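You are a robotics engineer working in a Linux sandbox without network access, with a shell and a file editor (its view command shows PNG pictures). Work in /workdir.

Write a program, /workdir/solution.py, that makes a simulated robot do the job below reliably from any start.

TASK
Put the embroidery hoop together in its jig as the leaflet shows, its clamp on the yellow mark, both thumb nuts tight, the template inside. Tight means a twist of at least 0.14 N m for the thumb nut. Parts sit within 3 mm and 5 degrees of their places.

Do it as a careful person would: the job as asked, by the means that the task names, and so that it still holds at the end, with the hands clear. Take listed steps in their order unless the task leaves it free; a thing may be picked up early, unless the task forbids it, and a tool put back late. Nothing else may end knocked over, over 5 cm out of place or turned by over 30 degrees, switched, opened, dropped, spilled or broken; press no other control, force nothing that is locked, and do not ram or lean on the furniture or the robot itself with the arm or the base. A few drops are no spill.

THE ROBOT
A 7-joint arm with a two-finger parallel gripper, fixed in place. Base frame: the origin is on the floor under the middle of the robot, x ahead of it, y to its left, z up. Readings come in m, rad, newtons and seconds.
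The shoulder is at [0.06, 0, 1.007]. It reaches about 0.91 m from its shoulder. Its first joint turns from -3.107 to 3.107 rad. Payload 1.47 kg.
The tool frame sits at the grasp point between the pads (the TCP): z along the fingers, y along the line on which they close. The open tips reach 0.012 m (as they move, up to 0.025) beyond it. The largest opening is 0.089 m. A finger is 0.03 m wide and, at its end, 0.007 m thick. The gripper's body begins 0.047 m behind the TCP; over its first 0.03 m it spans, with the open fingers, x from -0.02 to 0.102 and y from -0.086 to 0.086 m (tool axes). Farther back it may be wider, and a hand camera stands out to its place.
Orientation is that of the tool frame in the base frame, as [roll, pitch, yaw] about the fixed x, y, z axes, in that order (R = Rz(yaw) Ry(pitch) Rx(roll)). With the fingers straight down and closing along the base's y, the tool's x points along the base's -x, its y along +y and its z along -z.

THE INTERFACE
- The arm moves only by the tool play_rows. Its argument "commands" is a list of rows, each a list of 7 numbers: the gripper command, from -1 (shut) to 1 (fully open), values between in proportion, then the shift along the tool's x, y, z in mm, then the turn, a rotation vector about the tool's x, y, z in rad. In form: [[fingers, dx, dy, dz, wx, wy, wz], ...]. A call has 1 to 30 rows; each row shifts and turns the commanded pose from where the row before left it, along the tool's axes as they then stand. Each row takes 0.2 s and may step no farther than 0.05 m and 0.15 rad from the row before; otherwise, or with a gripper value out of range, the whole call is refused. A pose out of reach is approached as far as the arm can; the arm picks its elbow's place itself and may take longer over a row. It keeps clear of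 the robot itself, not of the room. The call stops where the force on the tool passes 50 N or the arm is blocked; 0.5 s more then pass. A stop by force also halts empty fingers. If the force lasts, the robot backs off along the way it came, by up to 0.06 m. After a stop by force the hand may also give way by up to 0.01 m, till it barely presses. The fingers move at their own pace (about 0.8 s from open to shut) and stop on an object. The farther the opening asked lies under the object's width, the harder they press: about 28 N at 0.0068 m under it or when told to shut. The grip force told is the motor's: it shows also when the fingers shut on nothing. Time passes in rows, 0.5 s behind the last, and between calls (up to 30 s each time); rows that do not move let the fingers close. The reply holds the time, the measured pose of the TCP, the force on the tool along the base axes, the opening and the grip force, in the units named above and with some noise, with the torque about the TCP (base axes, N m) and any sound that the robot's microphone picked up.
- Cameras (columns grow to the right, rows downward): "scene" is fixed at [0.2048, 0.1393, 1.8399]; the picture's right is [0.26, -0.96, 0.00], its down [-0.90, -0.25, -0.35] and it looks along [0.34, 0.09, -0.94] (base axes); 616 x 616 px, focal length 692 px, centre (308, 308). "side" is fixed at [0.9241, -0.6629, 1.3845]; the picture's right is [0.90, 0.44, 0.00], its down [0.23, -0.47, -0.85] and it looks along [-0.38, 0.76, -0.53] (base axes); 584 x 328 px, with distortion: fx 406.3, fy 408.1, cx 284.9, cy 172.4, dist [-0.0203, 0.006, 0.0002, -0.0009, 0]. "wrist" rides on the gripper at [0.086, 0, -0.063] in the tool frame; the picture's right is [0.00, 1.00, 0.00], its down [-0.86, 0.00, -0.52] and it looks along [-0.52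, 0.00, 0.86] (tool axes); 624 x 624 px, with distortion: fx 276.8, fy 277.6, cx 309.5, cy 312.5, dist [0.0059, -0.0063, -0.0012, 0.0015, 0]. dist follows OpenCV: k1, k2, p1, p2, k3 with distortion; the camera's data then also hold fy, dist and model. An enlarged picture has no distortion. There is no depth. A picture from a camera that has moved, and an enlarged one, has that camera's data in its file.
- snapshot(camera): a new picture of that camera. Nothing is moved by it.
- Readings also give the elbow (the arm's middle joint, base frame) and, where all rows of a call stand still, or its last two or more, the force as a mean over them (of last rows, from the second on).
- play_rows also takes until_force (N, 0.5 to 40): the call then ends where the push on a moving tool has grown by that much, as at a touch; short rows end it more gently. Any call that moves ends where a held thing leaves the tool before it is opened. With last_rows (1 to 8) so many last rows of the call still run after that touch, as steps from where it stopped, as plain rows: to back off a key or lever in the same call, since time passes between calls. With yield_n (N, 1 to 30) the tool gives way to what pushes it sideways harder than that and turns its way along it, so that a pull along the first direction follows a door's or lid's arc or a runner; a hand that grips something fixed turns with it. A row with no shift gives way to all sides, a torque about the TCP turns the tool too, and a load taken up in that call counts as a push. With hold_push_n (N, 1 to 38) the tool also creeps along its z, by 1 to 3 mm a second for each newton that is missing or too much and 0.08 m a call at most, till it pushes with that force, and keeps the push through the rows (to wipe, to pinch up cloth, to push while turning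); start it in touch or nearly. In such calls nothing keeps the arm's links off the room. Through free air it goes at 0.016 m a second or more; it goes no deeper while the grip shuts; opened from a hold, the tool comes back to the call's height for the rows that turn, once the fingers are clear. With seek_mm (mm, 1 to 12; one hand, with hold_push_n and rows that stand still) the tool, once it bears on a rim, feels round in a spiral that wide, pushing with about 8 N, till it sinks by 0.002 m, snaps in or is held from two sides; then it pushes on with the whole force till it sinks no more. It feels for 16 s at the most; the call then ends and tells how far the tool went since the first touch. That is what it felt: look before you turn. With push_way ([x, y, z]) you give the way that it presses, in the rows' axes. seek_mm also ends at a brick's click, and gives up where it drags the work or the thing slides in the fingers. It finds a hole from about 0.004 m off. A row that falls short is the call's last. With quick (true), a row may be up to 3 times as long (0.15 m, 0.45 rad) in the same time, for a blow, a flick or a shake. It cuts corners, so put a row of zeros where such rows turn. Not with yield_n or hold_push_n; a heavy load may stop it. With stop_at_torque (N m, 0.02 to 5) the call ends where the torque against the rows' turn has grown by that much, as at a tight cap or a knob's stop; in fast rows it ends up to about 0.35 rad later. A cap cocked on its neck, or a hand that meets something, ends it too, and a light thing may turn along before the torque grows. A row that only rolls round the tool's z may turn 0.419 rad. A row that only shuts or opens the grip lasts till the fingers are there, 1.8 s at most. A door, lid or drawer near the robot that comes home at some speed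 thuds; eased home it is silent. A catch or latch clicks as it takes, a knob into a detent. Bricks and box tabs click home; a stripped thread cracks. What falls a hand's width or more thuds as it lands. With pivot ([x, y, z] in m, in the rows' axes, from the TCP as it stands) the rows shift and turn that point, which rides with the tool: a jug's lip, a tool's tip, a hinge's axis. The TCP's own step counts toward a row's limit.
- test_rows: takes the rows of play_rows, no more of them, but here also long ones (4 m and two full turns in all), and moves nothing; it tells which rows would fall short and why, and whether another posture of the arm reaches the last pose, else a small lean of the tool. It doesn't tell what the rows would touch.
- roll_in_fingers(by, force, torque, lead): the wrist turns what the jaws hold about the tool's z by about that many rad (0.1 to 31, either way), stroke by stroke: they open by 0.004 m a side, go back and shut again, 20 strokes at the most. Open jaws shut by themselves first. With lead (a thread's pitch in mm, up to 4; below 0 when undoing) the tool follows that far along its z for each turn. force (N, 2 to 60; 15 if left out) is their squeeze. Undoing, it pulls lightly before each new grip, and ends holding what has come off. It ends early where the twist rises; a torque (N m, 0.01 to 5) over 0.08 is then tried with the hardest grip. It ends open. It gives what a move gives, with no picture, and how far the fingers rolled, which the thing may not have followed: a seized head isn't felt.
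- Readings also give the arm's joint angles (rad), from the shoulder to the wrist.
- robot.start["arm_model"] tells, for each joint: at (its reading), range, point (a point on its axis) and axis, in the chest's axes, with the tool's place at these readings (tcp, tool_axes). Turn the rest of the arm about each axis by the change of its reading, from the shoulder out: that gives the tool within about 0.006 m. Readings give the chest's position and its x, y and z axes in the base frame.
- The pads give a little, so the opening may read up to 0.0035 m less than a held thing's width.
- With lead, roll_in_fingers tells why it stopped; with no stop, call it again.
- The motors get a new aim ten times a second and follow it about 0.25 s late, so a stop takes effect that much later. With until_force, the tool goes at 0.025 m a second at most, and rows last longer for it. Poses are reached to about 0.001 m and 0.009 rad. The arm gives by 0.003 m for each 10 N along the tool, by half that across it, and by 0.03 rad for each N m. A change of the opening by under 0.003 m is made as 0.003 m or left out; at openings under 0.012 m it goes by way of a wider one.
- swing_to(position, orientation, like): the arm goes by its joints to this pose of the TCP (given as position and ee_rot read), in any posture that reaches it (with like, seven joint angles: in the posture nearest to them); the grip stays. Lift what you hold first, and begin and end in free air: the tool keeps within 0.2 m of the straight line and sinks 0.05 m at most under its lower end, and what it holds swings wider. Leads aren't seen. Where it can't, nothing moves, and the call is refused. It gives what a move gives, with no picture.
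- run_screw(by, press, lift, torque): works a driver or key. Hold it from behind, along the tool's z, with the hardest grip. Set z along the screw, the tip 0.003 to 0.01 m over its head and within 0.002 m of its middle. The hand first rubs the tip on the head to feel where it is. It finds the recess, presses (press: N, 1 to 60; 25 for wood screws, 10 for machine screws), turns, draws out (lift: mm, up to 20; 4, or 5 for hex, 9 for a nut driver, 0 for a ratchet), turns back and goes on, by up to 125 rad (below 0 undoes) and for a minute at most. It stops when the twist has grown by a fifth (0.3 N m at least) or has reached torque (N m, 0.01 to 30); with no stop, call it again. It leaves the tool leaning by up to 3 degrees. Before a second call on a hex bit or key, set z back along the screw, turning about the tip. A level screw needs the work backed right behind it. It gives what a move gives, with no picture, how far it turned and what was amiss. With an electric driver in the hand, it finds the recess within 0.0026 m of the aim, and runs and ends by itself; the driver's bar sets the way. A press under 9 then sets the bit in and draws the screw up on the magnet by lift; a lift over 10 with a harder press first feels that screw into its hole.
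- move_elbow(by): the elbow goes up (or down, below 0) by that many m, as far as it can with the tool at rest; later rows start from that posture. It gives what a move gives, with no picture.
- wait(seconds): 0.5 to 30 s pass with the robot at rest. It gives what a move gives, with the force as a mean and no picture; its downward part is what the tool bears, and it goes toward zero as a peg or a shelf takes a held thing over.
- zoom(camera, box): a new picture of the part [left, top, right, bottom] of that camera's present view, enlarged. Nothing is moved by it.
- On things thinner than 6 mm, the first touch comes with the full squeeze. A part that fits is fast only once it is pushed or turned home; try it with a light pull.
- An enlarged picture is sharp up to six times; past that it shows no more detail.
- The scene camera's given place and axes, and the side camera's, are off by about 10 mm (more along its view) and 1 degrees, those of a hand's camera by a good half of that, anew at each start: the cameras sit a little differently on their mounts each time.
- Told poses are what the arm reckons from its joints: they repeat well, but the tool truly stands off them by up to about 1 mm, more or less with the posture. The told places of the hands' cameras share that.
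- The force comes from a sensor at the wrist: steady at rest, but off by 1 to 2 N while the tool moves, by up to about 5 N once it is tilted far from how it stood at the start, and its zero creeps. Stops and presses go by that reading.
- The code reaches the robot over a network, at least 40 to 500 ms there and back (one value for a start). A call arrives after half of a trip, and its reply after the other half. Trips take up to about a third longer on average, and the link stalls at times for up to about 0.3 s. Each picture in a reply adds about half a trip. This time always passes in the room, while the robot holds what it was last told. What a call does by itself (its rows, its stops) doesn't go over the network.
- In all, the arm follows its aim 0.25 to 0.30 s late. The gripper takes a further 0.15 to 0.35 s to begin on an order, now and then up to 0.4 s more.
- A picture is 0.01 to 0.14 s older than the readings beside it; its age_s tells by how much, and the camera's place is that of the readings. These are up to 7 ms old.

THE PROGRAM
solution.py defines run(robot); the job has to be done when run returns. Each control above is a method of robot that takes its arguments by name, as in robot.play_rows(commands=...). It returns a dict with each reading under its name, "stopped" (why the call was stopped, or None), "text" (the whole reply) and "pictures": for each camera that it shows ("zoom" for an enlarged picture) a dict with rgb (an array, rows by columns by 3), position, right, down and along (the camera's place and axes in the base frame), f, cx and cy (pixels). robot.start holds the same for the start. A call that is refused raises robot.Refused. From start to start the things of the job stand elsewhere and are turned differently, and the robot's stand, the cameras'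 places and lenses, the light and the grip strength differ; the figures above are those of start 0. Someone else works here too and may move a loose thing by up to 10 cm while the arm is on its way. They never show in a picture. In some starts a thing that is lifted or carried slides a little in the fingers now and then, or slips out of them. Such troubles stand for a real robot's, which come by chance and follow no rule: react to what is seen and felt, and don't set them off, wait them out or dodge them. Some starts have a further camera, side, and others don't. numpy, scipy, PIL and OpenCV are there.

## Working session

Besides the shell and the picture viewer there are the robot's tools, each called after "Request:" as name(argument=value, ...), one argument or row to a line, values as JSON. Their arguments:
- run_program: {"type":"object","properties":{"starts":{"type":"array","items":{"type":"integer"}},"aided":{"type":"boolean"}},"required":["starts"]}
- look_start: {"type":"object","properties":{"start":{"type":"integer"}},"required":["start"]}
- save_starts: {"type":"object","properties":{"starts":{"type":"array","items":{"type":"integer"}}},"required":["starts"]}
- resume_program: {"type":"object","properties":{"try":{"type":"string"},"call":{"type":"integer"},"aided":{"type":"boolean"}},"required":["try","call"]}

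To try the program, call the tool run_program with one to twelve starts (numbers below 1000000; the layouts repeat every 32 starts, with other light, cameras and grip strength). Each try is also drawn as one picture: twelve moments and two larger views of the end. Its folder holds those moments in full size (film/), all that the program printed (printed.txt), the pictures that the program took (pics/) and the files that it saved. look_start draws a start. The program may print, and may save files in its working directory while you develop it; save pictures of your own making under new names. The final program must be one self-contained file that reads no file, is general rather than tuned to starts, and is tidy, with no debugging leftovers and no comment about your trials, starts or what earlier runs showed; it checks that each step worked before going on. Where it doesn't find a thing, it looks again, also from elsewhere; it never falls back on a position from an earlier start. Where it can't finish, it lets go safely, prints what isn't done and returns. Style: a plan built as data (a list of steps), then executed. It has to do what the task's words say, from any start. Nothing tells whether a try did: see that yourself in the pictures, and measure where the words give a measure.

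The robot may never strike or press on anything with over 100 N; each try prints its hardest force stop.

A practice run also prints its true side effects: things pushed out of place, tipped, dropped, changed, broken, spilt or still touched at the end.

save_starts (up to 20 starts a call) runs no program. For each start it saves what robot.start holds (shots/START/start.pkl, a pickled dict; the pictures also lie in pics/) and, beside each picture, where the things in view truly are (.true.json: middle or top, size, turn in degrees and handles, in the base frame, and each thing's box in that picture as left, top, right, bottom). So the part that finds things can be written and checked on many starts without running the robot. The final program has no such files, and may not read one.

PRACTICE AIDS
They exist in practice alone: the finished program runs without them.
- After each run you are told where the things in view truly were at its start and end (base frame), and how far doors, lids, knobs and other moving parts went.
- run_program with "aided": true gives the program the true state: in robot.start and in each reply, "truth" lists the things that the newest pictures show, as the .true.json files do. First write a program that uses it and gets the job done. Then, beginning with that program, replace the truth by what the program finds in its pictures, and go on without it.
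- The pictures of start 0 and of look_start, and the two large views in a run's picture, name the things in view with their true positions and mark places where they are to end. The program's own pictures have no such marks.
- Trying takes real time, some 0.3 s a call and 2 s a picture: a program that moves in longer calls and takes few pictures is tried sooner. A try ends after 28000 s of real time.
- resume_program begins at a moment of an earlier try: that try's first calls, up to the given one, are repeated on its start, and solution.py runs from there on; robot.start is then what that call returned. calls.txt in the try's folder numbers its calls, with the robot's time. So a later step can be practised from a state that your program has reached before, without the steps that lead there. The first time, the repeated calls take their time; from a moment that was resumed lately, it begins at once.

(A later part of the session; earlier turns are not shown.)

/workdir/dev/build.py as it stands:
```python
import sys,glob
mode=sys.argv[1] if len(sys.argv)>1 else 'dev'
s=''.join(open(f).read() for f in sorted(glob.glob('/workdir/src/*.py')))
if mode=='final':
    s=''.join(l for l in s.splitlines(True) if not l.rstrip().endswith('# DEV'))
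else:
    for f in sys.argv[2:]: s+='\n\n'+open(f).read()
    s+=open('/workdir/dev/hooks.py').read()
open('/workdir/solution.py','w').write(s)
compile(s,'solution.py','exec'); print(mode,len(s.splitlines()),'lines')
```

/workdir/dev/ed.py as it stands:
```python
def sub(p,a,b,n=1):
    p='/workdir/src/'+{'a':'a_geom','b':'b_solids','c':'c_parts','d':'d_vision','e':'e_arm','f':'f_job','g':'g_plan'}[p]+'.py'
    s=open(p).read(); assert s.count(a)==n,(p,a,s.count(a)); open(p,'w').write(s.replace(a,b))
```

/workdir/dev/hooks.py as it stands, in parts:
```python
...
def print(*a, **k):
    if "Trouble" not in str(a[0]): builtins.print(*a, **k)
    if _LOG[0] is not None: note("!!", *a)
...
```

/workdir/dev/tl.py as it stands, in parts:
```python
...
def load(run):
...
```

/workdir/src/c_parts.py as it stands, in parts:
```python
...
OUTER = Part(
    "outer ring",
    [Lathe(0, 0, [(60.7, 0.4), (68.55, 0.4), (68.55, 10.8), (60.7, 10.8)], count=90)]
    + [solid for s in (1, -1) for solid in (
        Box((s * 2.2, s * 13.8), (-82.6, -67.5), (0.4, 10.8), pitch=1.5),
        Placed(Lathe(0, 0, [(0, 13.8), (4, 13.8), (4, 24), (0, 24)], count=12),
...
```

```bash
cd /workdir; cat > dev/yaws.py <<'E'
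import sys,pickle,numpy as np
for run in sys.argv[1:]:
    L=pickle.load(open(f'/workdir/runs/{run}/log.pkl','rb'))
    last=None; print(run)
    for i,(n,k,r) in enumerate(L):
        t=r.get('truth')
        if not t: continue
        s=[(x['name'][:6],x['yaw'],x['centre'][:2]) for x in t if x['name'] in('hoop arm','inner ring') and x['centre'][2]>0.776 and x['centre'][2]<0.7885]
        if s and s!=last: print(' ',i,r.get('time'),s)
        if s: last=s
E
python dev/yaws.py 015_start14 015_start13 015_start1 015_start4| cut -c1-200
```

```text
015_start14
  113 181.1 [('inner ', -45.0, [0.54, 0.314])]
  114 182.4 [('inner ', -45.0, [0.54, 0.315])]
  133 207.4 [('inner ', -45.0, [0.54, 0.315]), ('hoop a', -45.0, [0.609, 0.051])]
  134 209.2 [('inner ', -45.0, [0.54, 0.315])]
  150 228.7 [('inner ', -45.0, [0.54, 0.315]), ('hoop a', -45.0, [0.616, 0.24])]
  173 256.2 [('inner ', -45.0, [0.54, 0.315]), ('hoop a', -46.0, [0.566, 0.006]), ('hoop a', -45.0, [0.616, 0.24])]
  174 257.9 [('inner ', -45.0, [0.54, 0.315]), ('hoop a', -45.0, [0.616, 0.24])]
  190 280.2 [('inner ', -45.0, [0.539, 0.315]), ('hoop a', -45.0, [0.615, 0.24])]
  191 283.1 [('inner ', -45.0, [0.54, 0.315]), ('hoop a', 136.0, [0.463, 0.391]), ('hoop a', -44.0, [0.616, 0.241])]
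  228 332.0 [('inner ', -45.0, [0.54, 0.315]), ('hoop a', 136.0, [0.463, 0.391]), ('hoop a', -44.0, [0.617, 0.241])]
  229 348.5 [('inner ', -45.0, [0.541, 0.316]), ('hoop a', 137.0, [0.464, 0.391]), ('hoop a', -44.0, [0.617, 0.241])]
  232 404.3 [('inner ', -46.0, [0.541, 0.315]), ('hoop a', 137.0, [0.465, 0.39]), ('hoop a', -43.0, [0.616, 0.24])]
  240 462.5 [('inner ', -45.0, [0.541, 0.315]), ('hoop a', 137.0, [0.466, 0.39]), ('hoop a', -43.0, [0.617, 0.239])]
  248 508.3 [('inner ', -45.0, [0.54, 0.314]), ('hoop a', 135.0, [0.465, 0.389]), ('hoop a', -41.0, [0.617, 0.24])]
  256 529.9 [('inner ', -46.0, [0.541, 0.315]), ('hoop a', 137.0, [0.466, 0.39]), ('hoop a', -41.0, [0.617, 0.239])]
  261 535.7 [('inner ', -46.0, [0.541, 0.315]), ('hoop a', 136.0, [0.466, 0.39]), ('hoop a', -41.0, [0.617, 0.239])]
  263 538.2 [('inner ', -46.0, [0.541, 0.314]), ('hoop a', 136.0, [0.466, 0.39]), ('hoop a', -41.0, [0.617, 0.239])]
  296 582.0 [('inner ', -46.0, [0.541, 0.315]), ('hoop a', 136.0, [0.466, 0.39]), ('hoop a', -41.0, [0.617, 0.239])]
  297 598.2 [('inner ', -46.0, [0.541, 0.315]), ('hoop a', 136.0, [0.465, 0.39]), ('hoop a', -41.0, [0.617, 0.24])]
  302 655.3 [('inner ', -45.0, [0.543, 0.312]), ('hoop a', 135.0, [0.467, 0.388]), ('hoop a', -41.0, [0.619, 0.237])]
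  306 709.9 [('inner ', -45.0, [0.54, 0.314]), ('hoop a', 136.0, [0.465, 0.39]), ('hoop a', -41.0, [0.617, 0.24])]
  311 753.7 [('inner ', -46.0, [0.54, 0.315]), ('hoop a', 136.0, [0.465, 0.391]), ('hoop a', -41.0, [0.616, 0.24])]
  314 771.9 [('inner ', -45.0, [0.541, 0.314]), ('hoop a', 136.0, [0.466, 0.39]), ('hoop a', -41.0, [0.617, 0.239])]
015_start13
  172 336.7 [('inner ', 135.0, [0.647, 0.279])]
  197 375.1 [('inner ', 135.0, [0.647, 0.279]), ('hoop a', -45.0, [0.715, 0.015])]
  198 377.0 [('inner ', 135.0, [0.647, 0.279])]
  211 397.4 [('inner ', 135.0, [0.646, 0.279]), ('hoop a', -45.0, [0.722, 0.202])]
  238 436.6 [('inner ', 135.0, [0.646, 0.279]), ('hoop a', -45.0, [0.671, -0.029]), ('hoop a', -45.0, [0.722, 0.202])]
  239 438.6 [('inner ', 135.0, [0.646, 0.279]), ('hoop a', -45.0, [0.722, 0.202])]
  251 459.9 [('inner ', 135.0, [0.646, 0.279]), ('hoop a', -46.0, [0.722, 0.203])]
  252 462.6 [('inner ', 135.0, [0.647, 0.279]), ('hoop a', 135.0, [0.571, 0.354]), ('hoop a', -48.0, [0.722, 0.203])]
  290 538.7 [('inner ', 135.0, [0.647, 0.28]), ('hoop a', 136.0, [0.572, 0.355]), ('hoop a', -48.0, [0.722, 0.204])]
  294 596.0 [('inner ', 134.0, [0.648, 0.278]), ('hoop a', 136.0, [0.573, 0.354]), ('hoop a', -47.0, [0.723, 0.202])]
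  297 649.7 [('inner ', 134.0, [0.647, 0.279]), ('hoop a', 136.0, [0.572, 0.356]), ('hoop a', -47.0, [0.721, 0.203])]
  303 695.5 [('inner ', 134.0, [0.648, 0.278]), ('hoop a', 136.0, [0.572, 0.354]), ('hoop a', -47.0, [0.722, 0.202])]
  311 718.7 [('inner ', 135.0, [0.647, 0.279]), ('hoop a', 136.0, [0.572, 0.354]), ('hoop a', -47.0, [0.721, 0.202])]
  314 722.7 [('inner ', 135.0, [0.647, 0.279]), ('hoop a', 136.0, [0.572, 0.354]), ('hoop a', -47.0, [0.721, 0.203])]
  381 915.6 [('inner ', 134.0, [0.647, 0.28]), ('hoop a', 137.0, [0.571, 0.355]), ('hoop a', -47.0, [0.721, 0.203])]
  384 968.8 [('inner ', 135.0, [0.647, 0.278]), ('hoop a', 137.0, [0.571, 0.353]), ('hoop a', -47.0, [0.722, 0.202])]
  387 1010.4 [('inner ', 135.0, [0.648, 0.278]), ('hoop a', 136.0, [0.572, 0.354]), ('hoop a', -47.0, [0.722, 0.202])]
  390 1029.5 [('inner ', 135.0, [0.648, 0.278]), ('hoop a', 136.0, [0.572, 0.355]), ('hoop a', -47.0, [0.722, 0.202])]
  393 1033.4 [('inner ', 134.0, [0.647, 0.279]), ('hoop a', 136.0, [0.571, 0.356]), ('hoop a', -47.0, [0.721, 0.203])]
015_start1
  112 195.1 [('inner ', -45.0, [0.612, 0.245])]
  132 225.1 [('inner ', -45.0, [0.612, 0.245]), ('hoop a', -45.0, [0.68, -0.02])]
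  133 226.9 [('inner ', -45.0, [0.612, 0.245])]
  144 243.5 [('inner ', -45.0, [0.611, 0.245])]
  145 245.6 [('inner ', -45.0, [0.611, 0.245]), ('hoop a', -45.0, [0.688, 0.17])]
  166 275.3 [('inner ', -45.0, [0.611, 0.245]), ('hoop a', -45.0, [0.636, -0.065]), ('hoop a', -45.0, [0.688, 0.17])]
  167 277.2 [('inner ', -45.0, [0.611, 0.245]), ('hoop a', -45.0, [0.688, 0.17])]
  183 301.9 [('inner ', -45.0, [0.611, 0.245]), ('hoop a', -44.0, [0.687, 0.17])]
  184 304.8 [('inner ', -46.0, [0.609, 0.245])]
  185 307.6 [('inner ', -45.0, [0.611, 0.245]), ('hoop a', 135.0, [0.535, 0.321]), ('hoop a', -46.0, [0.685, 0.169])]
  220 362.9 [('inner ', -45.0, [0.61, 0.245]), ('hoop a', 135.0, [0.535, 0.321]), ('hoop a', -47.0, [0.686, 0.17])]
  221 379.0 [('inner ', -45.0, [0.611, 0.246]), ('hoop a', 135.0, [0.536, 0.321]), ('hoop a', -47.0, [0.685, 0.17])]
  229 439.7 [('inner ', -45.0, [0.612, 0.244]), ('hoop a', 135.0, [0.537, 0.32]), ('hoop a', -46.0, [0.687, 0.168])]
  232 493.0 [('inner ', -45.0, [0.61, 0.246]), ('hoop a', 136.0, [0.535, 0.322]), ('hoop a', -46.0, [0.686, 0.171])]
  240 538.7 [('inner ', -45.0, [0.611, 0.244]), ('hoop a', 134.0, [0.535, 0.319]), ('hoop a', -45.0, [0.687, 0.169])]
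  248 561.2 [('inner ', -45.0, [0.612, 0.244]), ('hoop a', 136.0, [0.536, 0.32]), ('hoop a', -45.0, [0.687, 0.168])]
  253 568.4 [('inner ', -45.0, [0.612, 0.244]), ('hoop a', 135.0, [0.536, 0.319]), ('hoop a', -45.0, [0.687, 0.168])]
  290 623.5 [('inner ', -46.0, [0.612, 0.243]), ('hoop a', 135.0, [0.536, 0.32]), ('hoop a', -45.0, [0.687, 0.167])]
  291 640.0 [('inner ', -45.0, [0.612, 0.243]), ('hoop a', 136.0, [0.537, 0.319]), ('hoop a', -45.0, [0.688, 0.167])]
  295 697.0 [('inner ', -45.0, [0.612, 0.243]), ('hoop a', 135.0, [0.536, 0.319]), ('hoop a', -45.0, [0.688, 0.167])]
  298 749.3 [('inner ', -46.0, [0.61, 0.245]), ('hoop a', 136.0, [0.535, 0.32]), ('hoop a', -45.0, [0.686, 0.169])]
  306 795.8 [('inner ', -45.0, [0.613, 0.243]), ('hoop a', 137.0, [0.536, 0.318]), ('hoop a', -45.0, [0.689, 0.167])]
  309 814.8 [('inner ', -45.0, [0.611, 0.244]), ('hoop a', 137.0, [0.535, 0.319]), ('hoop a', -45.0, [0.687, 0.168])]
  312 819.9 [('inner ', -45.0, [0.612, 0.243]), ('hoop a', 137.0, [0.535, 0.319]), ('hoop a', -45.0, [0.687, 0.167])]
  314 822.4 [('inner ', -45.0, [0.612, 0.243]), ('hoop a', 136.0, [0.536, 0.319]), ('hoop a', -45.0, [0.687, 0.167])]
  389 931.5 [('inner ', -45.0, [0.612, 0.244]), ('hoop a', 136.0, [0.536, 0.319]), ('hoop a', -45.0, [0.687, 0.168])]
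  392 935.8 [('inner ', -45.0, [0.612, 0.245]), ('hoop a', 137.0, [0.535, 0.32]), ('hoop a', -45.0, [0.688, 0.169])]
  393 936.9 [('inner ', -45.0, [0.612, 0.245]), ('hoop a', 137.0, [0.535, 0.32])]
  394 938.0 [('inner ', -45.0, [0.612, 0.244]), ('hoop a', 137.0, [0.535, 0.319]), ('hoop a', -45.0, [0.688, 0.169])]
  395 940.2 [('inner ', -45.0, [0.612, 0.245]), ('hoop a', 137.0, [0.535, 0.319]), ('hoop a', -45.0, [0.688, 0.169])]
015_start4
  100 176.6 [('inner ', -45.0, [0.646, 0.278])]
  101 178.0 [('inner ', -45.0, [0.647, 0.279])]
  121 206.7 [('inner ', -45.0, [0.647, 0.279]), ('hoop a', -45.0, [0.715, 0.015])]
  122 208.6 [('inner ', -45.0, [0.647, 0.279])]
  138 230.2 [('inner ', -45.0, [0.648, 0.279]), ('hoop a', -45.0, [0.724, 0.203])]
  163 264.2 [('inner ', -45.0, [0.648, 0.279]), ('hoop a', -45.0, [0.671, -0.029]), ('hoop a', -45.0, [0.724, 0.203])]
  164 266.0 [('inner ', -45.0, [0.648, 0.279]), ('hoop a', -45.0, [0.724, 0.203])]
  180 290.8 [('inner ', -45.0, [0.648, 0.278]), ('hoop a', 134.0, [0.573, 0.355]), ('hoop a', -45.0, [0.724, 0.203])]
  181 292.2 [('inner ', -45.0, [0.648, 0.278]), ('hoop a', 135.0, [0.573, 0.355]), ('hoop a', -45.0, [0.724, 0.203])]
  220 349.2 [('inner ', -45.0, [0.648, 0.278]), ('hoop a', 135.0, [0.573, 0.355]), ('hoop a', -44.0, [0.723, 0.202])]
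  221 365.0 [('inner ', -46.0, [0.648, 0.278]), ('hoop a', 135.0, [0.573, 0.355]), ('hoop a', -44.0, [0.723, 0.202])]
  229 424.8 [('inner ', -45.0, [0.647, 0.28]), ('hoop a', 135.0, [0.572, 0.356]), ('hoop a', -45.0, [0.722, 0.203])]
  232 478.2 [('inner ', -45.0, [0.647, 0.28]), ('hoop a', 135.0, [0.571, 0.356]), ('hoop a', -46.0, [0.722, 0.204])]
  240 524.1 [('inner ', -45.0, [0.646, 0.279]), ('hoop a', 133.0, [0.571, 0.354]), ('hoop a', -45.0, [0.722, 0.204])]
  243 541.7 [('inner ', -45.0, [0.646, 0.279]), ('hoop a', 134.0, [0.571, 0.355]), ('hoop a', -45.0, [0.722, 0.204])]
  286 602.3 [('inner ', -45.0, [0.647, 0.279]), ('hoop a', 134.0, [0.571, 0.354]), ('hoop a', -45.0, [0.722, 0.203])]
  292 675.3 [('inner ', -45.0, [0.647, 0.279]), ('hoop a', 135.0, [0.571, 0.355]), ('hoop a', -45.0, [0.721, 0.204])]
  297 730.1 [('inner ', -45.0, [0.648, 0.278]), ('hoop a', 136.0, [0.572, 0.354]), ('hoop a', -45.0, [0.723, 0.202])]
  301 771.4 [('inner ', -45.0, [0.647, 0.279]), ('hoop a', 135.0, [0.572, 0.355]), ('hoop a', -45.0, [0.722, 0.204])]
  309 794.6 [('inner ', -45.0, [0.646, 0.28]), ('hoop a', 135.0, [0.572, 0.356]), ('hoop a', -45.0, [0.721, 0.204])]
  317 804.3 [('inner ', -45.0, [0.647, 0.279]), ('hoop a', 135.0, [0.572, 0.355]), ('hoop a', -45.0, [0.722, 0.203])]
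  319 807.0 [('inner ', -46.0, [0.647, 0.279]), ('hoop a', 135.0, [0.572, 0.355]), ('hoop a', -45.0, [0.722, 0.203])]
```

```bash
cd /workdir; cat dev/ed.py; python - <<'E'
import sys; sys.path.insert(0,'dev')
from ed import sub
sub('g','''        askew = 0.05 if step.part is OUTER and step not in self.placed else 0.08
''','''        askew = np.radians(3 if step.part is OUTER and step not in self.placed else 5)
''')
E
cat src/b_solids.py
```

```text
def sub(p,a,b,n=1):
    p='/workdir/src/'+{'a':'a_geom','b':'b_solids','c':'c_parts','d':'d_vision','e':'e_arm','f':'f_job','g':'g_plan'}[p]+'.py'
    s=open(p).read(); assert s.count(a)==n,(p,a,s.count(a)); open(p,'w').write(s.replace(a,b))


# ---------------------------------------------------------------- solids
# A solid gives its edges as seen from an eye (points, tangents, whether they lie
# on its outline, whether they face the eye) and tells which lines of sight it cuts.

SKIN = 0.2 * MM


def slab(origin, way, low, high):
    way = np.where(np.abs(way) < 1e-12, 1e-12, way)
    a, b = (low - origin) / way, (high - origin) / way
    return np.minimum(a, b), np.maximum(a, b)


class Box:
    def __init__(self, x, y, z, pitch=3.0, drawn=True):
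        self.low, self.high = np.sort(np.array([x, y, z], float) * MM, axis=1).T
        self.drawn = drawn
        points, tangents, first, second = [], [], [], []
        axes = np.eye(3)
        for k in range(3):
            i, j = (k + 1) % 3, (k + 2) % 3
            length = self.high[k] - self.low[k]
            n = int(round(length / (pitch * MM))) if drawn else 0
            for si, sj, step in itertools.product((-1, 1), (-1, 1), range(n)):
                p = np.empty(3)
                p[k] = self.low[k] + length * (step + 0.5) / n
                p[i] = self.high[i] if si > 0 else self.low[i]
                p[j] = self.high[j] if sj > 0 else self.low[j]
                points.append(p)
                tangents.append(axes[k])
                first.append(si * axes[i])
                second.append(sj * axes[j])
        self.rims = [np.reshape(v, (-1, 3)) for v in (points, tangents, first, second)]

    def edges(self, eye):
        return facing(*self.rims, eye)

    def cuts(self, points, eye):
        near, far = slab(points, eye - points, self.low + SKIN, self.high - SKIN)
        return np.maximum(near.max(1), 0) < np.minimum(far.min(1), 1)

    def gap(self, points):
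        out = np.maximum(self.low - points, points - self.high)
        return np.linalg.norm(np.maximum(out, 0), axis=1) + np.minimum(out.max(1), 0)


class Lathe:
    """A turned solid about a vertical axis; its profile of (radius, height) runs
    outward along the bottom, up the outside and back in along the top."""

    def __init__(self, x, y, profile, count=24, drawn=True):
        self.axis = np.array([x, y, 0.0]) * MM
        self.profile = np.array(profile, float) * MM
        self.drawn = drawn
        along = unit(np.roll(self.profile, -1, axis=0) - self.profile)
        self.normals = np.c_[along[:, 1], -along[:, 0]]
        self.bore = self.profile[:, 0].min()
        angles = (np.arange(count) + 0.5) * 2 * np.pi / count
        out = np.c_[np.cos(angles), np.sin(angles), np.zeros(count)]
        rims = [(self.axis + r * out + z * UP, np.cross(UP, out),
                 self.normals[k - 1, 0] * out + self.normals[k - 1, 1] * UP,
                 self.normals[k, 0] * out + self.normals[k, 1] * UP)
                for k, (r, z) in enumerate(self.profile) if r > 0]
        self.rims = [np.concatenate(v) for v in zip(*rims)]
        self.walls = [(self.profile[k], self.profile[k + 1], self.normals[k])
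                      for k in range(len(self.profile) - 1) if self.normals[k, 0] > 0.1]

    def edges(self, eye):
        found = [facing(*self.rims, eye)]
        to = eye - self.axis
        for (r0, z0), (r1, z1), (nr, nz) in self.walls:
            c = (r0 - nz * (to[2] - z0) / nr) / max(np.hypot(to[0], to[1]), 1e-9)
            n = int((z1 - z0) / (2.1 * MM))
            for side in (-1, 1) if n else ():
                a = np.arctan2(to[1], to[0]) + side * np.arccos(np.clip(c, -1, 1))
                out = np.array([np.cos(a), np.sin(a), 0.0])
                line = (r1 - r0) * out + (z1 - z0) * UP
                points = self.axis + r0 * out + z0 * UP + np.outer((np.arange(n) + 0.5) / n, line)
                found.append((points, np.tile(unit(line), (n, 1)), np.ones(n, bool), np.full(n, abs(c) < 1)))
        return [np.concatenate(v) for v in zip(*found)]

    def cuts(self, points, eye):
        o, d = points - self.axis, eye - points
        hit = np.zeros(len(points), bool)
        for (r0, z0), (r1, z1), _ in self.walls:
            near, far = slab(o[:, 2], d[:, 2], z0 + SKIN / 2, z1 - SKIN / 2)
            near, far = np.maximum(near, 0), np.minimum(far, 1)
            closest = -(o[:, :2] * d[:, :2]).sum(1) / np.maximum((d[:, :2] ** 2).sum(1), 1e-12)
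            inside = beyond_bore = False
            for t in (near, far, np.clip(closest, near, far)):
                p = o + t[:, None] * d
                r = np.hypot(p[:, 0], p[:, 1])
                inside = inside | (r < r0 + (r1 - r0) * (p[:, 2] - z0) / (z1 - z0) - SKIN)
                beyond_bore = beyond_bore | (r > self.bore + SKIN) | (self.bore == 0)
            hit |= (near < far) & inside & beyond_bore
        return hit

    def gap(self, points):
        o = points - self.axis
        r = np.hypot(o[:, 0], o[:, 1])
        radial = r - self.profile[:, 0].max()
        if self.bore > 0:
            radial = np.maximum(radial, self.bore - r)
        out = np.c_[radial, np.maximum(self.profile[:, 1].min() - o[:, 2], o[:, 2] - self.profile[:, 1].max())]
        return np.linalg.norm(np.maximum(out, 0), axis=1) + np.minimum(out.max(1), 0)


class Trace:
    """A line through the given points (mm) that shows as an edge, on a face with the given normal."""
    drawn = True

    def __init__(self, corners, pitch=2.0, face=UP):
        corners = np.array(corners, float) * MM
        pieces = []
        for a, b in zip(corners[:-1], corners[1:]):
            n = max(1, int(round(norm(b - a) / (pitch * MM))))
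            pieces.append((a + np.outer((np.arange(n) + 0.5) / n, b - a), np.tile(unit(b - a), (n, 1))))
        self.points, self.tangents = (np.concatenate(v) for v in zip(*pieces))
        self.face = np.array(face, float)

    def edges(self, eye):
        return self.points, self.tangents, np.ones(len(self.points), bool), (eye - self.points) @ self.face > 0

    def cuts(self, points, eye):
        return np.zeros(len(points), bool)

    def gap(self, points):
        return np.full(len(points), np.inf)


class Placed:
    """A solid in another pose."""

    def __init__(self, solid, T):
        self.solid, self.pose, self.back, self.drawn = solid, T, inv(T), solid.drawn

    def edges(self, eye):
        points, tangents, outline, front = self.solid.edges(apply(self.back, eye))
        return apply(self.pose, points), tangents @ self.pose[:3, :3].T, outline, front

    def cuts(self, points, eye):
        return self.solid.cuts(apply(self.back, points), apply(self.back, eye))

    def gap(self, points):
        return self.solid.gap(apply(self.back, points))


def facing(points, tangents, first, second, eye):
    to = eye - points
    a, b = (first * to).sum(1) > 0, (second * to).sum(1) > 0
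    sharp = (first * second).sum(1) < 0.8
    return points, tangents, a ^ b, (a ^ b) | (a & sharp)


def peg(x, y, z0, z1, radius, chamfer, inset, **how):
    return Lathe(x, y, [(0, z0), (radius, z0), (radius, z1 - chamfer), (radius - inset, z1), (0, z1)], **how)


def circle(x, y, z, radius, count=16, **how):
    angles = np.linspace(0, 2 * np.pi, count + 1)
    reach = radius / np.cos(np.pi / count)
    return Trace(np.c_[x + reach * np.cos(angles), y + reach * np.sin(angles), np.full(count + 1, z)], pitch=99, **how)


def rectangle(x, y, z, **how):
    return Trace([(x[i], y[j], z) for i, j in ((0, 0), (1, 0), (1, 1), (0, 1), (0, 0))], **how)


def gaps(points, bodies):
    """How far each point lies from the nearest of the bodies."""
    least = np.full(len(points), np.inf)
    for solids, T in bodies:
        local = apply(inv(T), points)
        for solid in solids:
            least = np.minimum(least, solid.gap(local))
    return least


def hidden(points, eye, bodies):
    """Which of the points (base frame) the bodies, pairs of solids and a pose, hide from the eye."""
    hit = np.zeros(len(points), bool)
    for solids, T in bodies:
        back = inv(T)
        local, local_eye = apply(back, points), apply(back, eye)
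        for solid in solids:
            hit |= solid.cuts(local, local_eye)
    return hit
```

```bash
cd /workdir; cat src/d_vision.py
```

```text
# ---------------------------------------------------------------- seeing

def camera_pose(picture):
    u, _, vt = np.linalg.svd(np.c_[picture["right"], picture["down"], picture["along"]])
    return pose(picture["position"], u @ vt)


class View:
    """An undistorted picture and its camera's pose; a wrist picture also knows the tool and the hand."""

    def __init__(self, picture, camera, tool=None, opening=None, gains=1.0):
        self.rgb, self.f = np.ascontiguousarray(picture["rgb"]), float(picture["f"])
        self.centre = np.array([picture["cx"], picture["cy"]], float) - 0.5
        if picture.get("dist") is not None:
            lens = np.array([[self.f, 0, self.centre[0]], [0, picture["fy"], self.centre[1]], [0, 0, 1]])
            ideal = np.array([[self.f, 0, self.centre[0]], [0, self.f, self.centre[1]], [0, 0, 1]])
            self.rgb = cv2.undistort(self.rgb, lens, np.array(picture["dist"], float), None, ideal)
        self.size = np.array(self.rgb.shape[1::-1])
        self.smooth = cv2.GaussianBlur(self.rgb.astype(np.float32), (0, 0), 0.8)
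        self.camera, self.tool, self.opening, self.gains = camera, tool, opening, gains
        self.hand = [] if tool is None else [(hand_solids(opening), tool)]
        self.maps = {}

    @property
    def eye(self):
        return self.camera[:3, 3]

    def project(self, points):
        local = apply(inv(self.camera), points)
        depth = np.maximum(local[:, 2], 1e-4)
        return local[:, :2] / depth[:, None] * self.f + self.centre, depth

    def shows(self, points, others=(), hand=True):
        pixels, _ = self.project(points)
        seen = ((pixels > 5) & (pixels < self.size - 6)).all(1)
        seen[seen] = ~hidden(points[seen], self.eye, list(others) + (self.hand if hand else []))
        return seen

    def meets(self, point, height):
        """Where the line of sight through a point crosses a level."""
        way = point - self.eye
        return self.eye + way * (height - self.eye[2]) / way[2]

    def read(self, name, pixels, blur=0.5):
        """Values at some pixels of a colour's map or of the map of edges, spread over so many pixels."""
        blur = 2 ** (np.round(2 * np.log2(np.clip(blur, 0.5, 16))) / 2)
        if name not in self.maps:
            self.maps[name] = edge_map(self.smooth) if name == "edges" else colour_map(self.smooth * self.gains, name)
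        if (name, blur) not in self.maps:
            self.maps[name, blur] = cv2.GaussianBlur(self.maps[name], (0, 0), blur)
        at = np.clip(pixels + 0.5, 0, self.size - 1).astype(np.int32)
        return self.maps[name, blur][at[..., 1], at[..., 0]]


def edge_map(image):
    """Products of the colour gradients, which tell where edges are and how they run."""
    gx, gy = (cv2.Sobel(image, cv2.CV_32F, *d, scale=1 / 8) for d in ((1, 0), (0, 1)))
    products = np.dstack([(gx * gx).sum(2), (gx * gy).sum(2), (gy * gy).sum(2)])
    return products / (products[..., :1] + products[..., 2:] + 40.0)


def colour_map(image, name):
    """How well each pixel has the named colour, from 0 to 1."""
    r, g, b = np.moveaxis(image, -1, 0)
    warmth = ((r + g) / 2 - b) / ((r + g) / 2 + b + 10)
    if name == "green":
        value = ((g - r) / (g + r + 10) - 0.06) / 0.12
    elif name == "brass":
        value = np.minimum((warmth - 0.32) / 0.14, (g / (r + 1) - 0.45) / 0.1)
    else:
        grey = np.minimum((0.135 - warmth) / 0.07, (0.16 - np.abs(g - r) / (g + r + 10)) / 0.08)
        value = np.minimum(grey, (b - 50) / 25)
    return np.clip(value, 0, 1).astype(np.float32)


class Edges:
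    """The edges of a body that a view should show, and how they move in it."""

    def __init__(self, view, solids, T, others=(), hand=True):
        drawn = [s for s in solids if s.drawn]
        eye = apply(inv(T), view.eye)
        points, tangents, outline, front = (np.concatenate(v) for v in zip(*(s.edges(eye) for s in drawn)))
        world = apply(T, points)
        self.body, self.whole = (solids, T), int((front & outline).sum())
        front[front] = view.shows(world[front], [(solids, T), *others], hand)
        self.view, self.points = view, world[front]
        self.outline = outline[front] & ~hidden(self.points, 2 * self.points - view.eye, [(drawn, T)])
        self.pixels, depth = view.project(self.points)
        self.along = unit(view.project(apply(T, points[front] + 1e-4 * tangents[front]))[0] - self.pixels)
        self.across = np.c_[-self.along[:, 1], self.along[:, 0]]
        self.pixel_size = depth / view.f
        self.gain = np.c_[self.across, -(self.across * (self.pixels - view.centre)).sum(1) / view.f]

    def inward(self):
        """For each point, the way across its edge that leads from the background onto the body (or zero)."""
        aside = MM * self.across @ self.view.camera[:3, :2].T
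        ends = [2 * (self.points + side * aside) - self.view.eye for side in (1, -1)]
        here, there = (hidden(end, self.view.eye, [self.body]).astype(float) for end in ends)
        return self.across * (here - there)[:, None]

    def apart_from(self, others):
        """Which points don't show close beside something that stands in front of them."""
        aside = 1.2 * MM * self.across @ self.view.camera[:3, :2].T
        nearer = self.points + 4 * MM * unit(self.view.eye - self.points)
        return ~(hidden(nearer + aside, self.view.eye, others) | hidden(nearer - aside, self.view.eye, others))

    def measure(self, reach):
        """Offsets (m) to the edges found within reach, and how clear these are (0 to 1)."""
        if not len(self.points):
            return np.zeros(0), np.zeros(0)
        span = int(max(2, reach / np.median(self.pixel_size))) + 1
        steps = np.arange(-span - 1, span + 2)
        profile = 0
        for side in (-1, 0, 1):
            at = (self.pixels + side * self.along)[:, None] + steps[None, :, None] * self.across[:, None]
            at = at.astype(np.float32)
            profile = profile + cv2.remap(self.view.smooth, at[..., 0], at[..., 1], cv2.INTER_LINEAR,
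                                          borderMode=cv2.BORDER_REPLICATE) / 3
        slope = np.linalg.norm(profile[:, 2:] - profile[:, :-2], axis=2) / 2
        peaks = (slope[:, 1:-1] >= slope[:, 2:]) & (slope[:, 1:-1] > slope[:, :-2]) & (slope[:, 1:-1] > 2.0)
        merit = peaks * np.minimum(slope[:, 1:-1], 12 + 0.1 * slope[:, 1:-1]) * np.exp(-1.1 * (steps[2:-2] / span) ** 2)
        rows, best = np.arange(len(merit)), merit.argmax(1) + 1
        a, b, c = (slope[rows, best + k] for k in (-1, 0, 1))
        offset = steps[1:-1][best] + np.clip(0.5 * (a - c) / np.minimum(a - 2 * b + c, -1e-6), -0.5, 0.5)
        return offset * self.pixel_size, np.where(merit.max(1) > 0, np.clip(b / 9, 0, 1), 0)

    def weighted(self, reach):
        offset, clear = self.measure(reach)
        scale = np.maximum(reach / 3.5, 0.4 * self.pixel_size)
        variance = (0.27 * MM) ** 2 + (0.5 * self.pixel_size) ** 2
        return offset, clear * np.where(self.outline, 1.0, 0.6) / (1 + (offset / scale) ** 2) / variance

    def by_body(self, pivot):
        gain = self.gain @ self.view.camera[:3, :3].T
        return np.c_[gain, np.cross(self.points - pivot, gain)]

    def by_camera(self):
        return -np.c_[self.gain, np.cross(apply(inv(self.view.camera), self.points), self.gain)]


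def nudged(T, step, pivot):
    return shift(*(pivot + step[:3])) @ pose(turn=step[3:]) @ shift(*-pivot) @ T


def region(shifts, turns, frame=np.eye(4)):
    """The half axes of a region of poses: shifts along and turns about the axes of a frame."""
    return np.diag(np.r_[shifts, turns]) @ np.kron(np.eye(2), frame[:3, :3].T)


class Probe:
    """Points on a body's outline in a view, for rating many poses near a first one."""

    def __init__(self, view, part, T, others, centre):
        edges = Edges(view, part.solids, T, others)
        keep = np.flatnonzero(edges.outline)[::1 + edges.outline.sum() // 150]
        self.view, self.colour, self.centre = view, part.colour, centre
        self.arms, self.inward, self.gain = edges.points[keep] - centre, edges.inward()[keep], edges.by_body(centre)[keep]
        x, y = edges.across[keep].T
        self.form = np.c_[x * x - 0.3, 2 * x * y, y * y - 0.3].astype(np.float32)
        self.pixel_size = view.project(centre[None])[1][0] / view.f

    def rate(self, steps, spans):
        """How well the outline, moved by each step, lies on edges and round the body's colour."""
        blur = 0.13 * np.sqrt(np.mean((self.gain @ spans.T) ** 2, axis=0).sum()) / self.pixel_size
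        moved = self.arms @ Rotation.from_rotvec(-steps[:, 3:]).as_matrix() + (self.centre + steps[:, :3])[:, None]
        pixels = self.view.project(moved.reshape(-1, 3))[0].reshape(len(steps), -1, 2)
        score = (self.view.read("edges", pixels, min(blur, 6)) * self.form).sum(2)
        if self.colour:
            offset = max(1.2 * MM / self.pixel_size, 1.5)
            score += self.view.read(self.colour, pixels + offset * self.inward, blur)
            score -= self.view.read(self.colour, pixels - (offset + blur) * self.inward, blur)
        return score.sum(1) / max(len(self.arms), 40)


def search(views, part, T, spans, others=(), pivot=None, tries=1200):
    """The pose in a region round T that suits the views best, sought from coarse to fine, and its rating."""
    random, pivot = np.random.default_rng(0), part.middle if pivot is None else pivot
    first, rating = T, 0.0
    for shares in ((1.0, 0.55, 0.3), (0.2, 0.08)):
        centre, best = apply(T, pivot), np.zeros((1, 6))
        probes = [p for p in (Probe(view, part, T, others, centre) for view in views) if len(p.arms) >= 8]
        for share in shares if probes else ():
            steps = best[random.integers(len(best), size=tries)] + share * random.uniform(-1, 1, (tries, 6)) @ spans
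            scores = sum(probe.rate(steps, share * spans) for probe in probes) / len(views)
            best, rating = steps[np.argsort(-scores)[:tries // 50]], scores.max()
        T = nudged(T, best[0], centre)
    if part is OUTER or not part.period:
        T = T @ spin(-heading(inv(first) @ T))
    return T, float(rating)


def fit(views, part, T, sigma, reach=2 * MM, others=(), pivot=None):
    """Moves a part until its edges lie on those of the views. sigma says how far it may be from
    the given pose: level shift, height, tilt, turn. Returns the pose and its match (0 to 1)."""
    prior, pivot = T, part.middle if pivot is None else pivot
    stiffness = np.diag(1 / np.array(sigma, float)[[0, 0, 1, 2, 2, 3]] ** 2)
    if not part.period:
        stiffness[3:, 3:] = np.eye(3) / sigma[2] ** 2 + 1e8 * np.outer(T[:3, 2], T[:3, 2])
    while True:
        for _ in range(2):
            centre = apply(T, pivot)
            normal = stiffness.copy()
            right = stiffness @ np.r_[apply(prior, pivot) - centre, rotvec(prior @ inv(T))]
            for view in views:
                edges = Edges(view, part.solids, T, others)
                offset, weight = edges.weighted(reach)
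                J = edges.by_body(centre)
                normal += J.T @ (J * weight[:, None])
                right += J.T @ (weight * offset)
            T = nudged(T, np.linalg.solve(normal, right), centre)
        if reach < 0.5 * MM:
            return T, match(views, part, T, others)
        reach *= 0.6


def match(views, part, T, others=()):
    """The share of a part's outline that the views show where it should be, the sharper views counting more;
    more for creases that show as well, less if little of it would show, or if it hasn't the part's colour.
    Only its creases tell a nut's top from its bottom, so there the missing ones count against it."""
    sums, tints = np.zeros(5), []
    for view in views:
        edges = Edges(view, part.solids, T, others)
        plain = edges.apart_from(others)
        outline, creases = plain & edges.outline, plain & ~edges.outline
        if outline.sum() < 8:
            continue
        offset, clear = edges.measure(0.6 * MM)
        shown = (np.abs(offset) < np.maximum(0.3 * MM, 0.8 * edges.pixel_size)) * np.minimum(clear * 2.5, 1)
        bonus = shown[creases].sum() ** 2 / max(creases.sum(), 1) / 2
        penalty = (part is NUT) * (1 - shown[creases]).sum() ** 2 / max(creases.sum(), 1) / 2
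        inward = edges.inward() * np.maximum(1.5 * MM / edges.pixel_size, 2)[:, None]
        if part.colour and inward.any():
            tints.append(min(1.0, view.read(part.colour, (edges.pixels + inward)[inward.any(1)]).mean() / 0.3))
        sharpness = MM / np.median(edges.pixel_size)
        sums += sharpness * np.array([shown[outline].sum(), outline.sum(), max(0.2 * edges.whole, 18), bonus, penalty])
    hits, expected, least, bonus, penalty = sums
    return float((hits + bonus) / (max(expected, least, 1) + bonus + penalty) * np.mean(tints or 1.0))


def turned_to_clamp(views, T, others=(), span=np.pi):
    """The outer ring's pose, turned to where the views show its clamp, and how clearly they do (0 to 2)."""
    angles = np.arange(-span, span, 0.01)
    clearness = np.zeros((len(views), len(angles)))
    for k, view in enumerate(views):
        for colour, weight, xs, ys, z in CLAMP_COLOURS:
            spots = np.array([(s * x, y, z) for s in (1, -1) for x in xs for y in ys]) * MM
            points = apply(T, (spots @ Rotation.from_rotvec(-np.outer(angles, UP)).as_matrix()).reshape(-1, 3))
            seen = view.shows(points, others)
            values = np.where(seen, view.read(colour, view.project(points)[0]), float(weight < 0))
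            clearness[k] += weight * values.reshape(len(angles), -1).mean(1)
    clearness = ndimage.gaussian_filter1d(np.maximum(clearness, 0).sum(0), 1.5) / len(views)
    return T @ spin(angles[clearness.argmax()]), float(clearness.max())


def likeliest(fits, margin=0.04):
    """The best of some fits; a later one has to be better by the margin."""
    best = fits[0]
    for found in fits[1:]:
        best = found if found[1] > best[1] + margin else best
    return best


def locate(views, part, starts, spans, sigma, others=(), pivot=None, keep=1, tries=1200):
    """Searches round each of the starts and fits the most promising finds. Returns the best pose and its match."""
    finds = sorted((search(views, part, T, spans, others, pivot, tries) for T in starts), key=lambda f: -f[1])
    T, quality = likeliest([fit(views, part, T, sigma, 2 * MM, others, pivot) for T, _ in finds[:keep]], 0)
    if part is OUTER:
        turned, clearness = turned_to_clamp(views, T, others)
        if clearness > 0.4 and apart(turned, T)[1] > 0.02:
            return likeliest([(T, quality), fit(views, part, turned, sigma, 1.5 * MM, others, pivot)], 0)
    return T, quality


def refine_mount(views, jig, mount):
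    """Fits the wrist camera's mount and the jig's pose together, to the jig and to the open pads."""
    for reach in np.repeat([3.0, 2.0, 1.2, 0.8, 0.5], 2) * MM:
        normal = np.diag(np.r_[np.full(6, 1e2), np.full(3, 1e4), np.full(3, 1e3)])
        normal[3, 3] = normal[4, 4] = 1 / 0.0005 ** 2
        right = -normal[:, 3:5] @ rotvec(jig @ inv(level(jig)))[:2]
        for view in views:
            on_jig = Edges(view, JIG.solids, jig)
            on_pads = Edges(view, pad_outlines(view.opening), view.tool, hand=False)
            for edges, by_jig, share in ((on_jig, on_jig.by_body(jig[:3, 3]), 1.0),
                                         (on_pads, np.zeros((len(on_pads.points), 6)), 2.0)):
                offset, weight = edges.weighted(reach)
                J = np.c_[by_jig, edges.by_camera()]
                normal += share * J.T @ (J * weight[:, None])
                right += share * J.T @ (weight * offset)
        step = np.linalg.solve(normal, right)
        jig, mount = nudged(jig, step[:6], jig[:3, 3]), mount @ pose(step[6:9], step[9:])
        for view in views:
            view.camera = view.tool @ mount
    return jig, mount


def first_mount(views, sightings, mount):
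    """The mount under which the jig's poses, as each view saw it, agree best."""
    relative = [inv(view.camera) @ T for view, T in zip(views, sightings)]

    def misfit(x):
        jig, camera = level(sightings[0]) @ pose(x[:3], (0, 0, x[3])), mount @ pose(x[4:7], x[7:])
        errors = [inv(jig) @ view.tool @ camera @ seen for view, seen in zip(views, relative)]
        return np.concatenate([np.r_[e[:3, 3] / MM, rotvec(e) / 0.006] for e in errors] + [x[4:7] / 0.01, x[7:] / 0.012])

    x = least_squares(misfit, np.zeros(10), x_scale=0.01, loss="soft_l1").x
    return level(sightings[0]) @ pose(x[:3], (0, 0, x[3])), mount @ pose(x[4:7], x[7:])


CELL = 2.5 * MM
BOARD_COLOUR = np.array([150.0, 128.0, 90.0])


def from_above(view, frame, xs, ys, height, others=()):
    """The picture laid onto a level of a frame, the points of that grid and which of them it shows."""
    grid = np.stack(np.meshgrid(np.arange(*xs, CELL), np.arange(*ys, CELL), [height]), -1)[:, :, 0]
    points = apply(frame, grid.reshape(-1, 3))
    pixels = np.clip(view.project(points)[0], -9, 9999).reshape(*grid.shape[:2], 2).astype(np.float32)
    image = cv2.remap(view.smooth, pixels[..., 0], pixels[..., 1], cv2.INTER_LINEAR)
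    return image, grid, view.shows(points, others).reshape(grid.shape[:2])


def white_balance(views, jig):
    """Gains that give the board its usual colour."""
    patches = [from_above(view, jig, (-0.35, 0.35), (-0.26, 0.12), BOARD_Z, [(JIG.solids, jig)]) for view in views]
    gains = BOARD_COLOUR / np.median(np.concatenate([image[seen] for image, _, seen in patches]), axis=0)
    return (gains * np.clip(gains[1], 0.6, 1.7) / gains[1]).astype(np.float32)


def spot_jig(view, height):
    """Finds the jig by its yellow mark and its pins. Returns the pose and its match."""
    frame = shift(z=height)
    image, grid, seen = from_above(view, frame, (-0.1, 1.1), (-0.9, 0.9), 0.0)
    yellow = (colour_map(image, "brass") > 0.5) & (image[..., 1] > 0.7 * image[..., 0]) & seen
    labels, count = ndimage.label(ndimage.binary_opening(ndimage.binary_closing(yellow, iterations=1), iterations=2))
    best = (None, 0.0)
    for label in range(1, count + 1):
        patch = grid[labels == label][:, :2].astype(np.float32)
        (x, y), (a, b), angle = cv2.minAreaRect(patch)
        if not (0.05 < max(a, b) < 0.085 and 0.018 < min(a, b) < 0.055):
            continue
        mark = np.array([0, -0.083, 0])
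        for flip, lift in itertools.product((0, np.pi), (0.0, 0.01, -0.01)):
            T = (shift(*view.meets(np.array([x, y, height]), height + lift))
                 @ spin(np.radians(angle) + (b > a) * np.pi / 2 + flip) @ shift(*-mark))
            T, _ = search([view], JIG, T, region((0.009, 0.009, 0), (0, 0, 0.1)), pivot=mark, tries=600)
            found = fit([view], JIG, T, (0.01, 0.01, 0.015, 0.05), reach=4 * MM)
            best = max(best, found, key=lambda f: f[1])
    return best


def stencil(part, angle):
    """A mask that is positive on a part's top, negative around it, and sums to zero."""
    n = int(part.radius / CELL) + 6
    line = np.arange(-n, n + 1) * CELL
    grid = np.stack(np.meshgrid(line, line, [part.face - MM]), -1).reshape(-1, 3)
    gap = gaps(grid, [([s for s in part.solids if s.drawn or part in (ARM, TEMPLATE)], spin(angle))])
    inside = np.clip(0.5 - gap / CELL, 0, 1)
    around = (gap > 3 * MM) & (gap < 12 * MM)
    return (inside / inside.sum() - around / around.sum()).reshape(2 * n + 1, -1).astype(np.float32)


STENCILS = {}


def spot(view, part, jig, floor, known=()):
    """Places on a level where something of the part's colour and shape lies, other than the known bodies:
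    pairs of a score and a pose."""
    image, grid, seen = from_above(view, jig, (-0.46, 0.52), (-0.35, 0.25), floor + part.face)
    seen[seen] = ~hidden(2 * apply(jig, grid[seen]) - view.eye, view.eye, known)
    colour = np.where(seen, colour_map(image * view.gains, part.colour) - 0.5, 0).astype(np.float32)
    angles = np.arange(0, part.period, np.pi / 36) if part.period else np.zeros(1)
    if part not in STENCILS:
        STENCILS[part] = [stencil(part, a) for a in angles]
    scores = np.array([cv2.filter2D(colour, -1, k, borderType=cv2.BORDER_CONSTANT) for k in STENCILS[part]])
    found = []
    while len(found) < 4:
        k, row, column = np.unravel_index(scores.argmax(), scores.shape)
        if scores[k, row, column] < 0.2:
            break
        T = shift(*grid[row, column, :2], floor) @ spin(angles[k])
        found.append((float(scores[k, row, column]), jig @ T))
        for j, a in enumerate(angles):
            middles = grid[..., :2] + apply(spin(a), part.middle)[:2]
            scores[j][np.linalg.norm(middles - apply(T, part.middle)[:2], axis=2) < max(0.018, 0.45 * part.radius)] = 0
    return found
```

```bash
cd /workdir; python dev/build.py dev
```

```text
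dev 1940 lines
```

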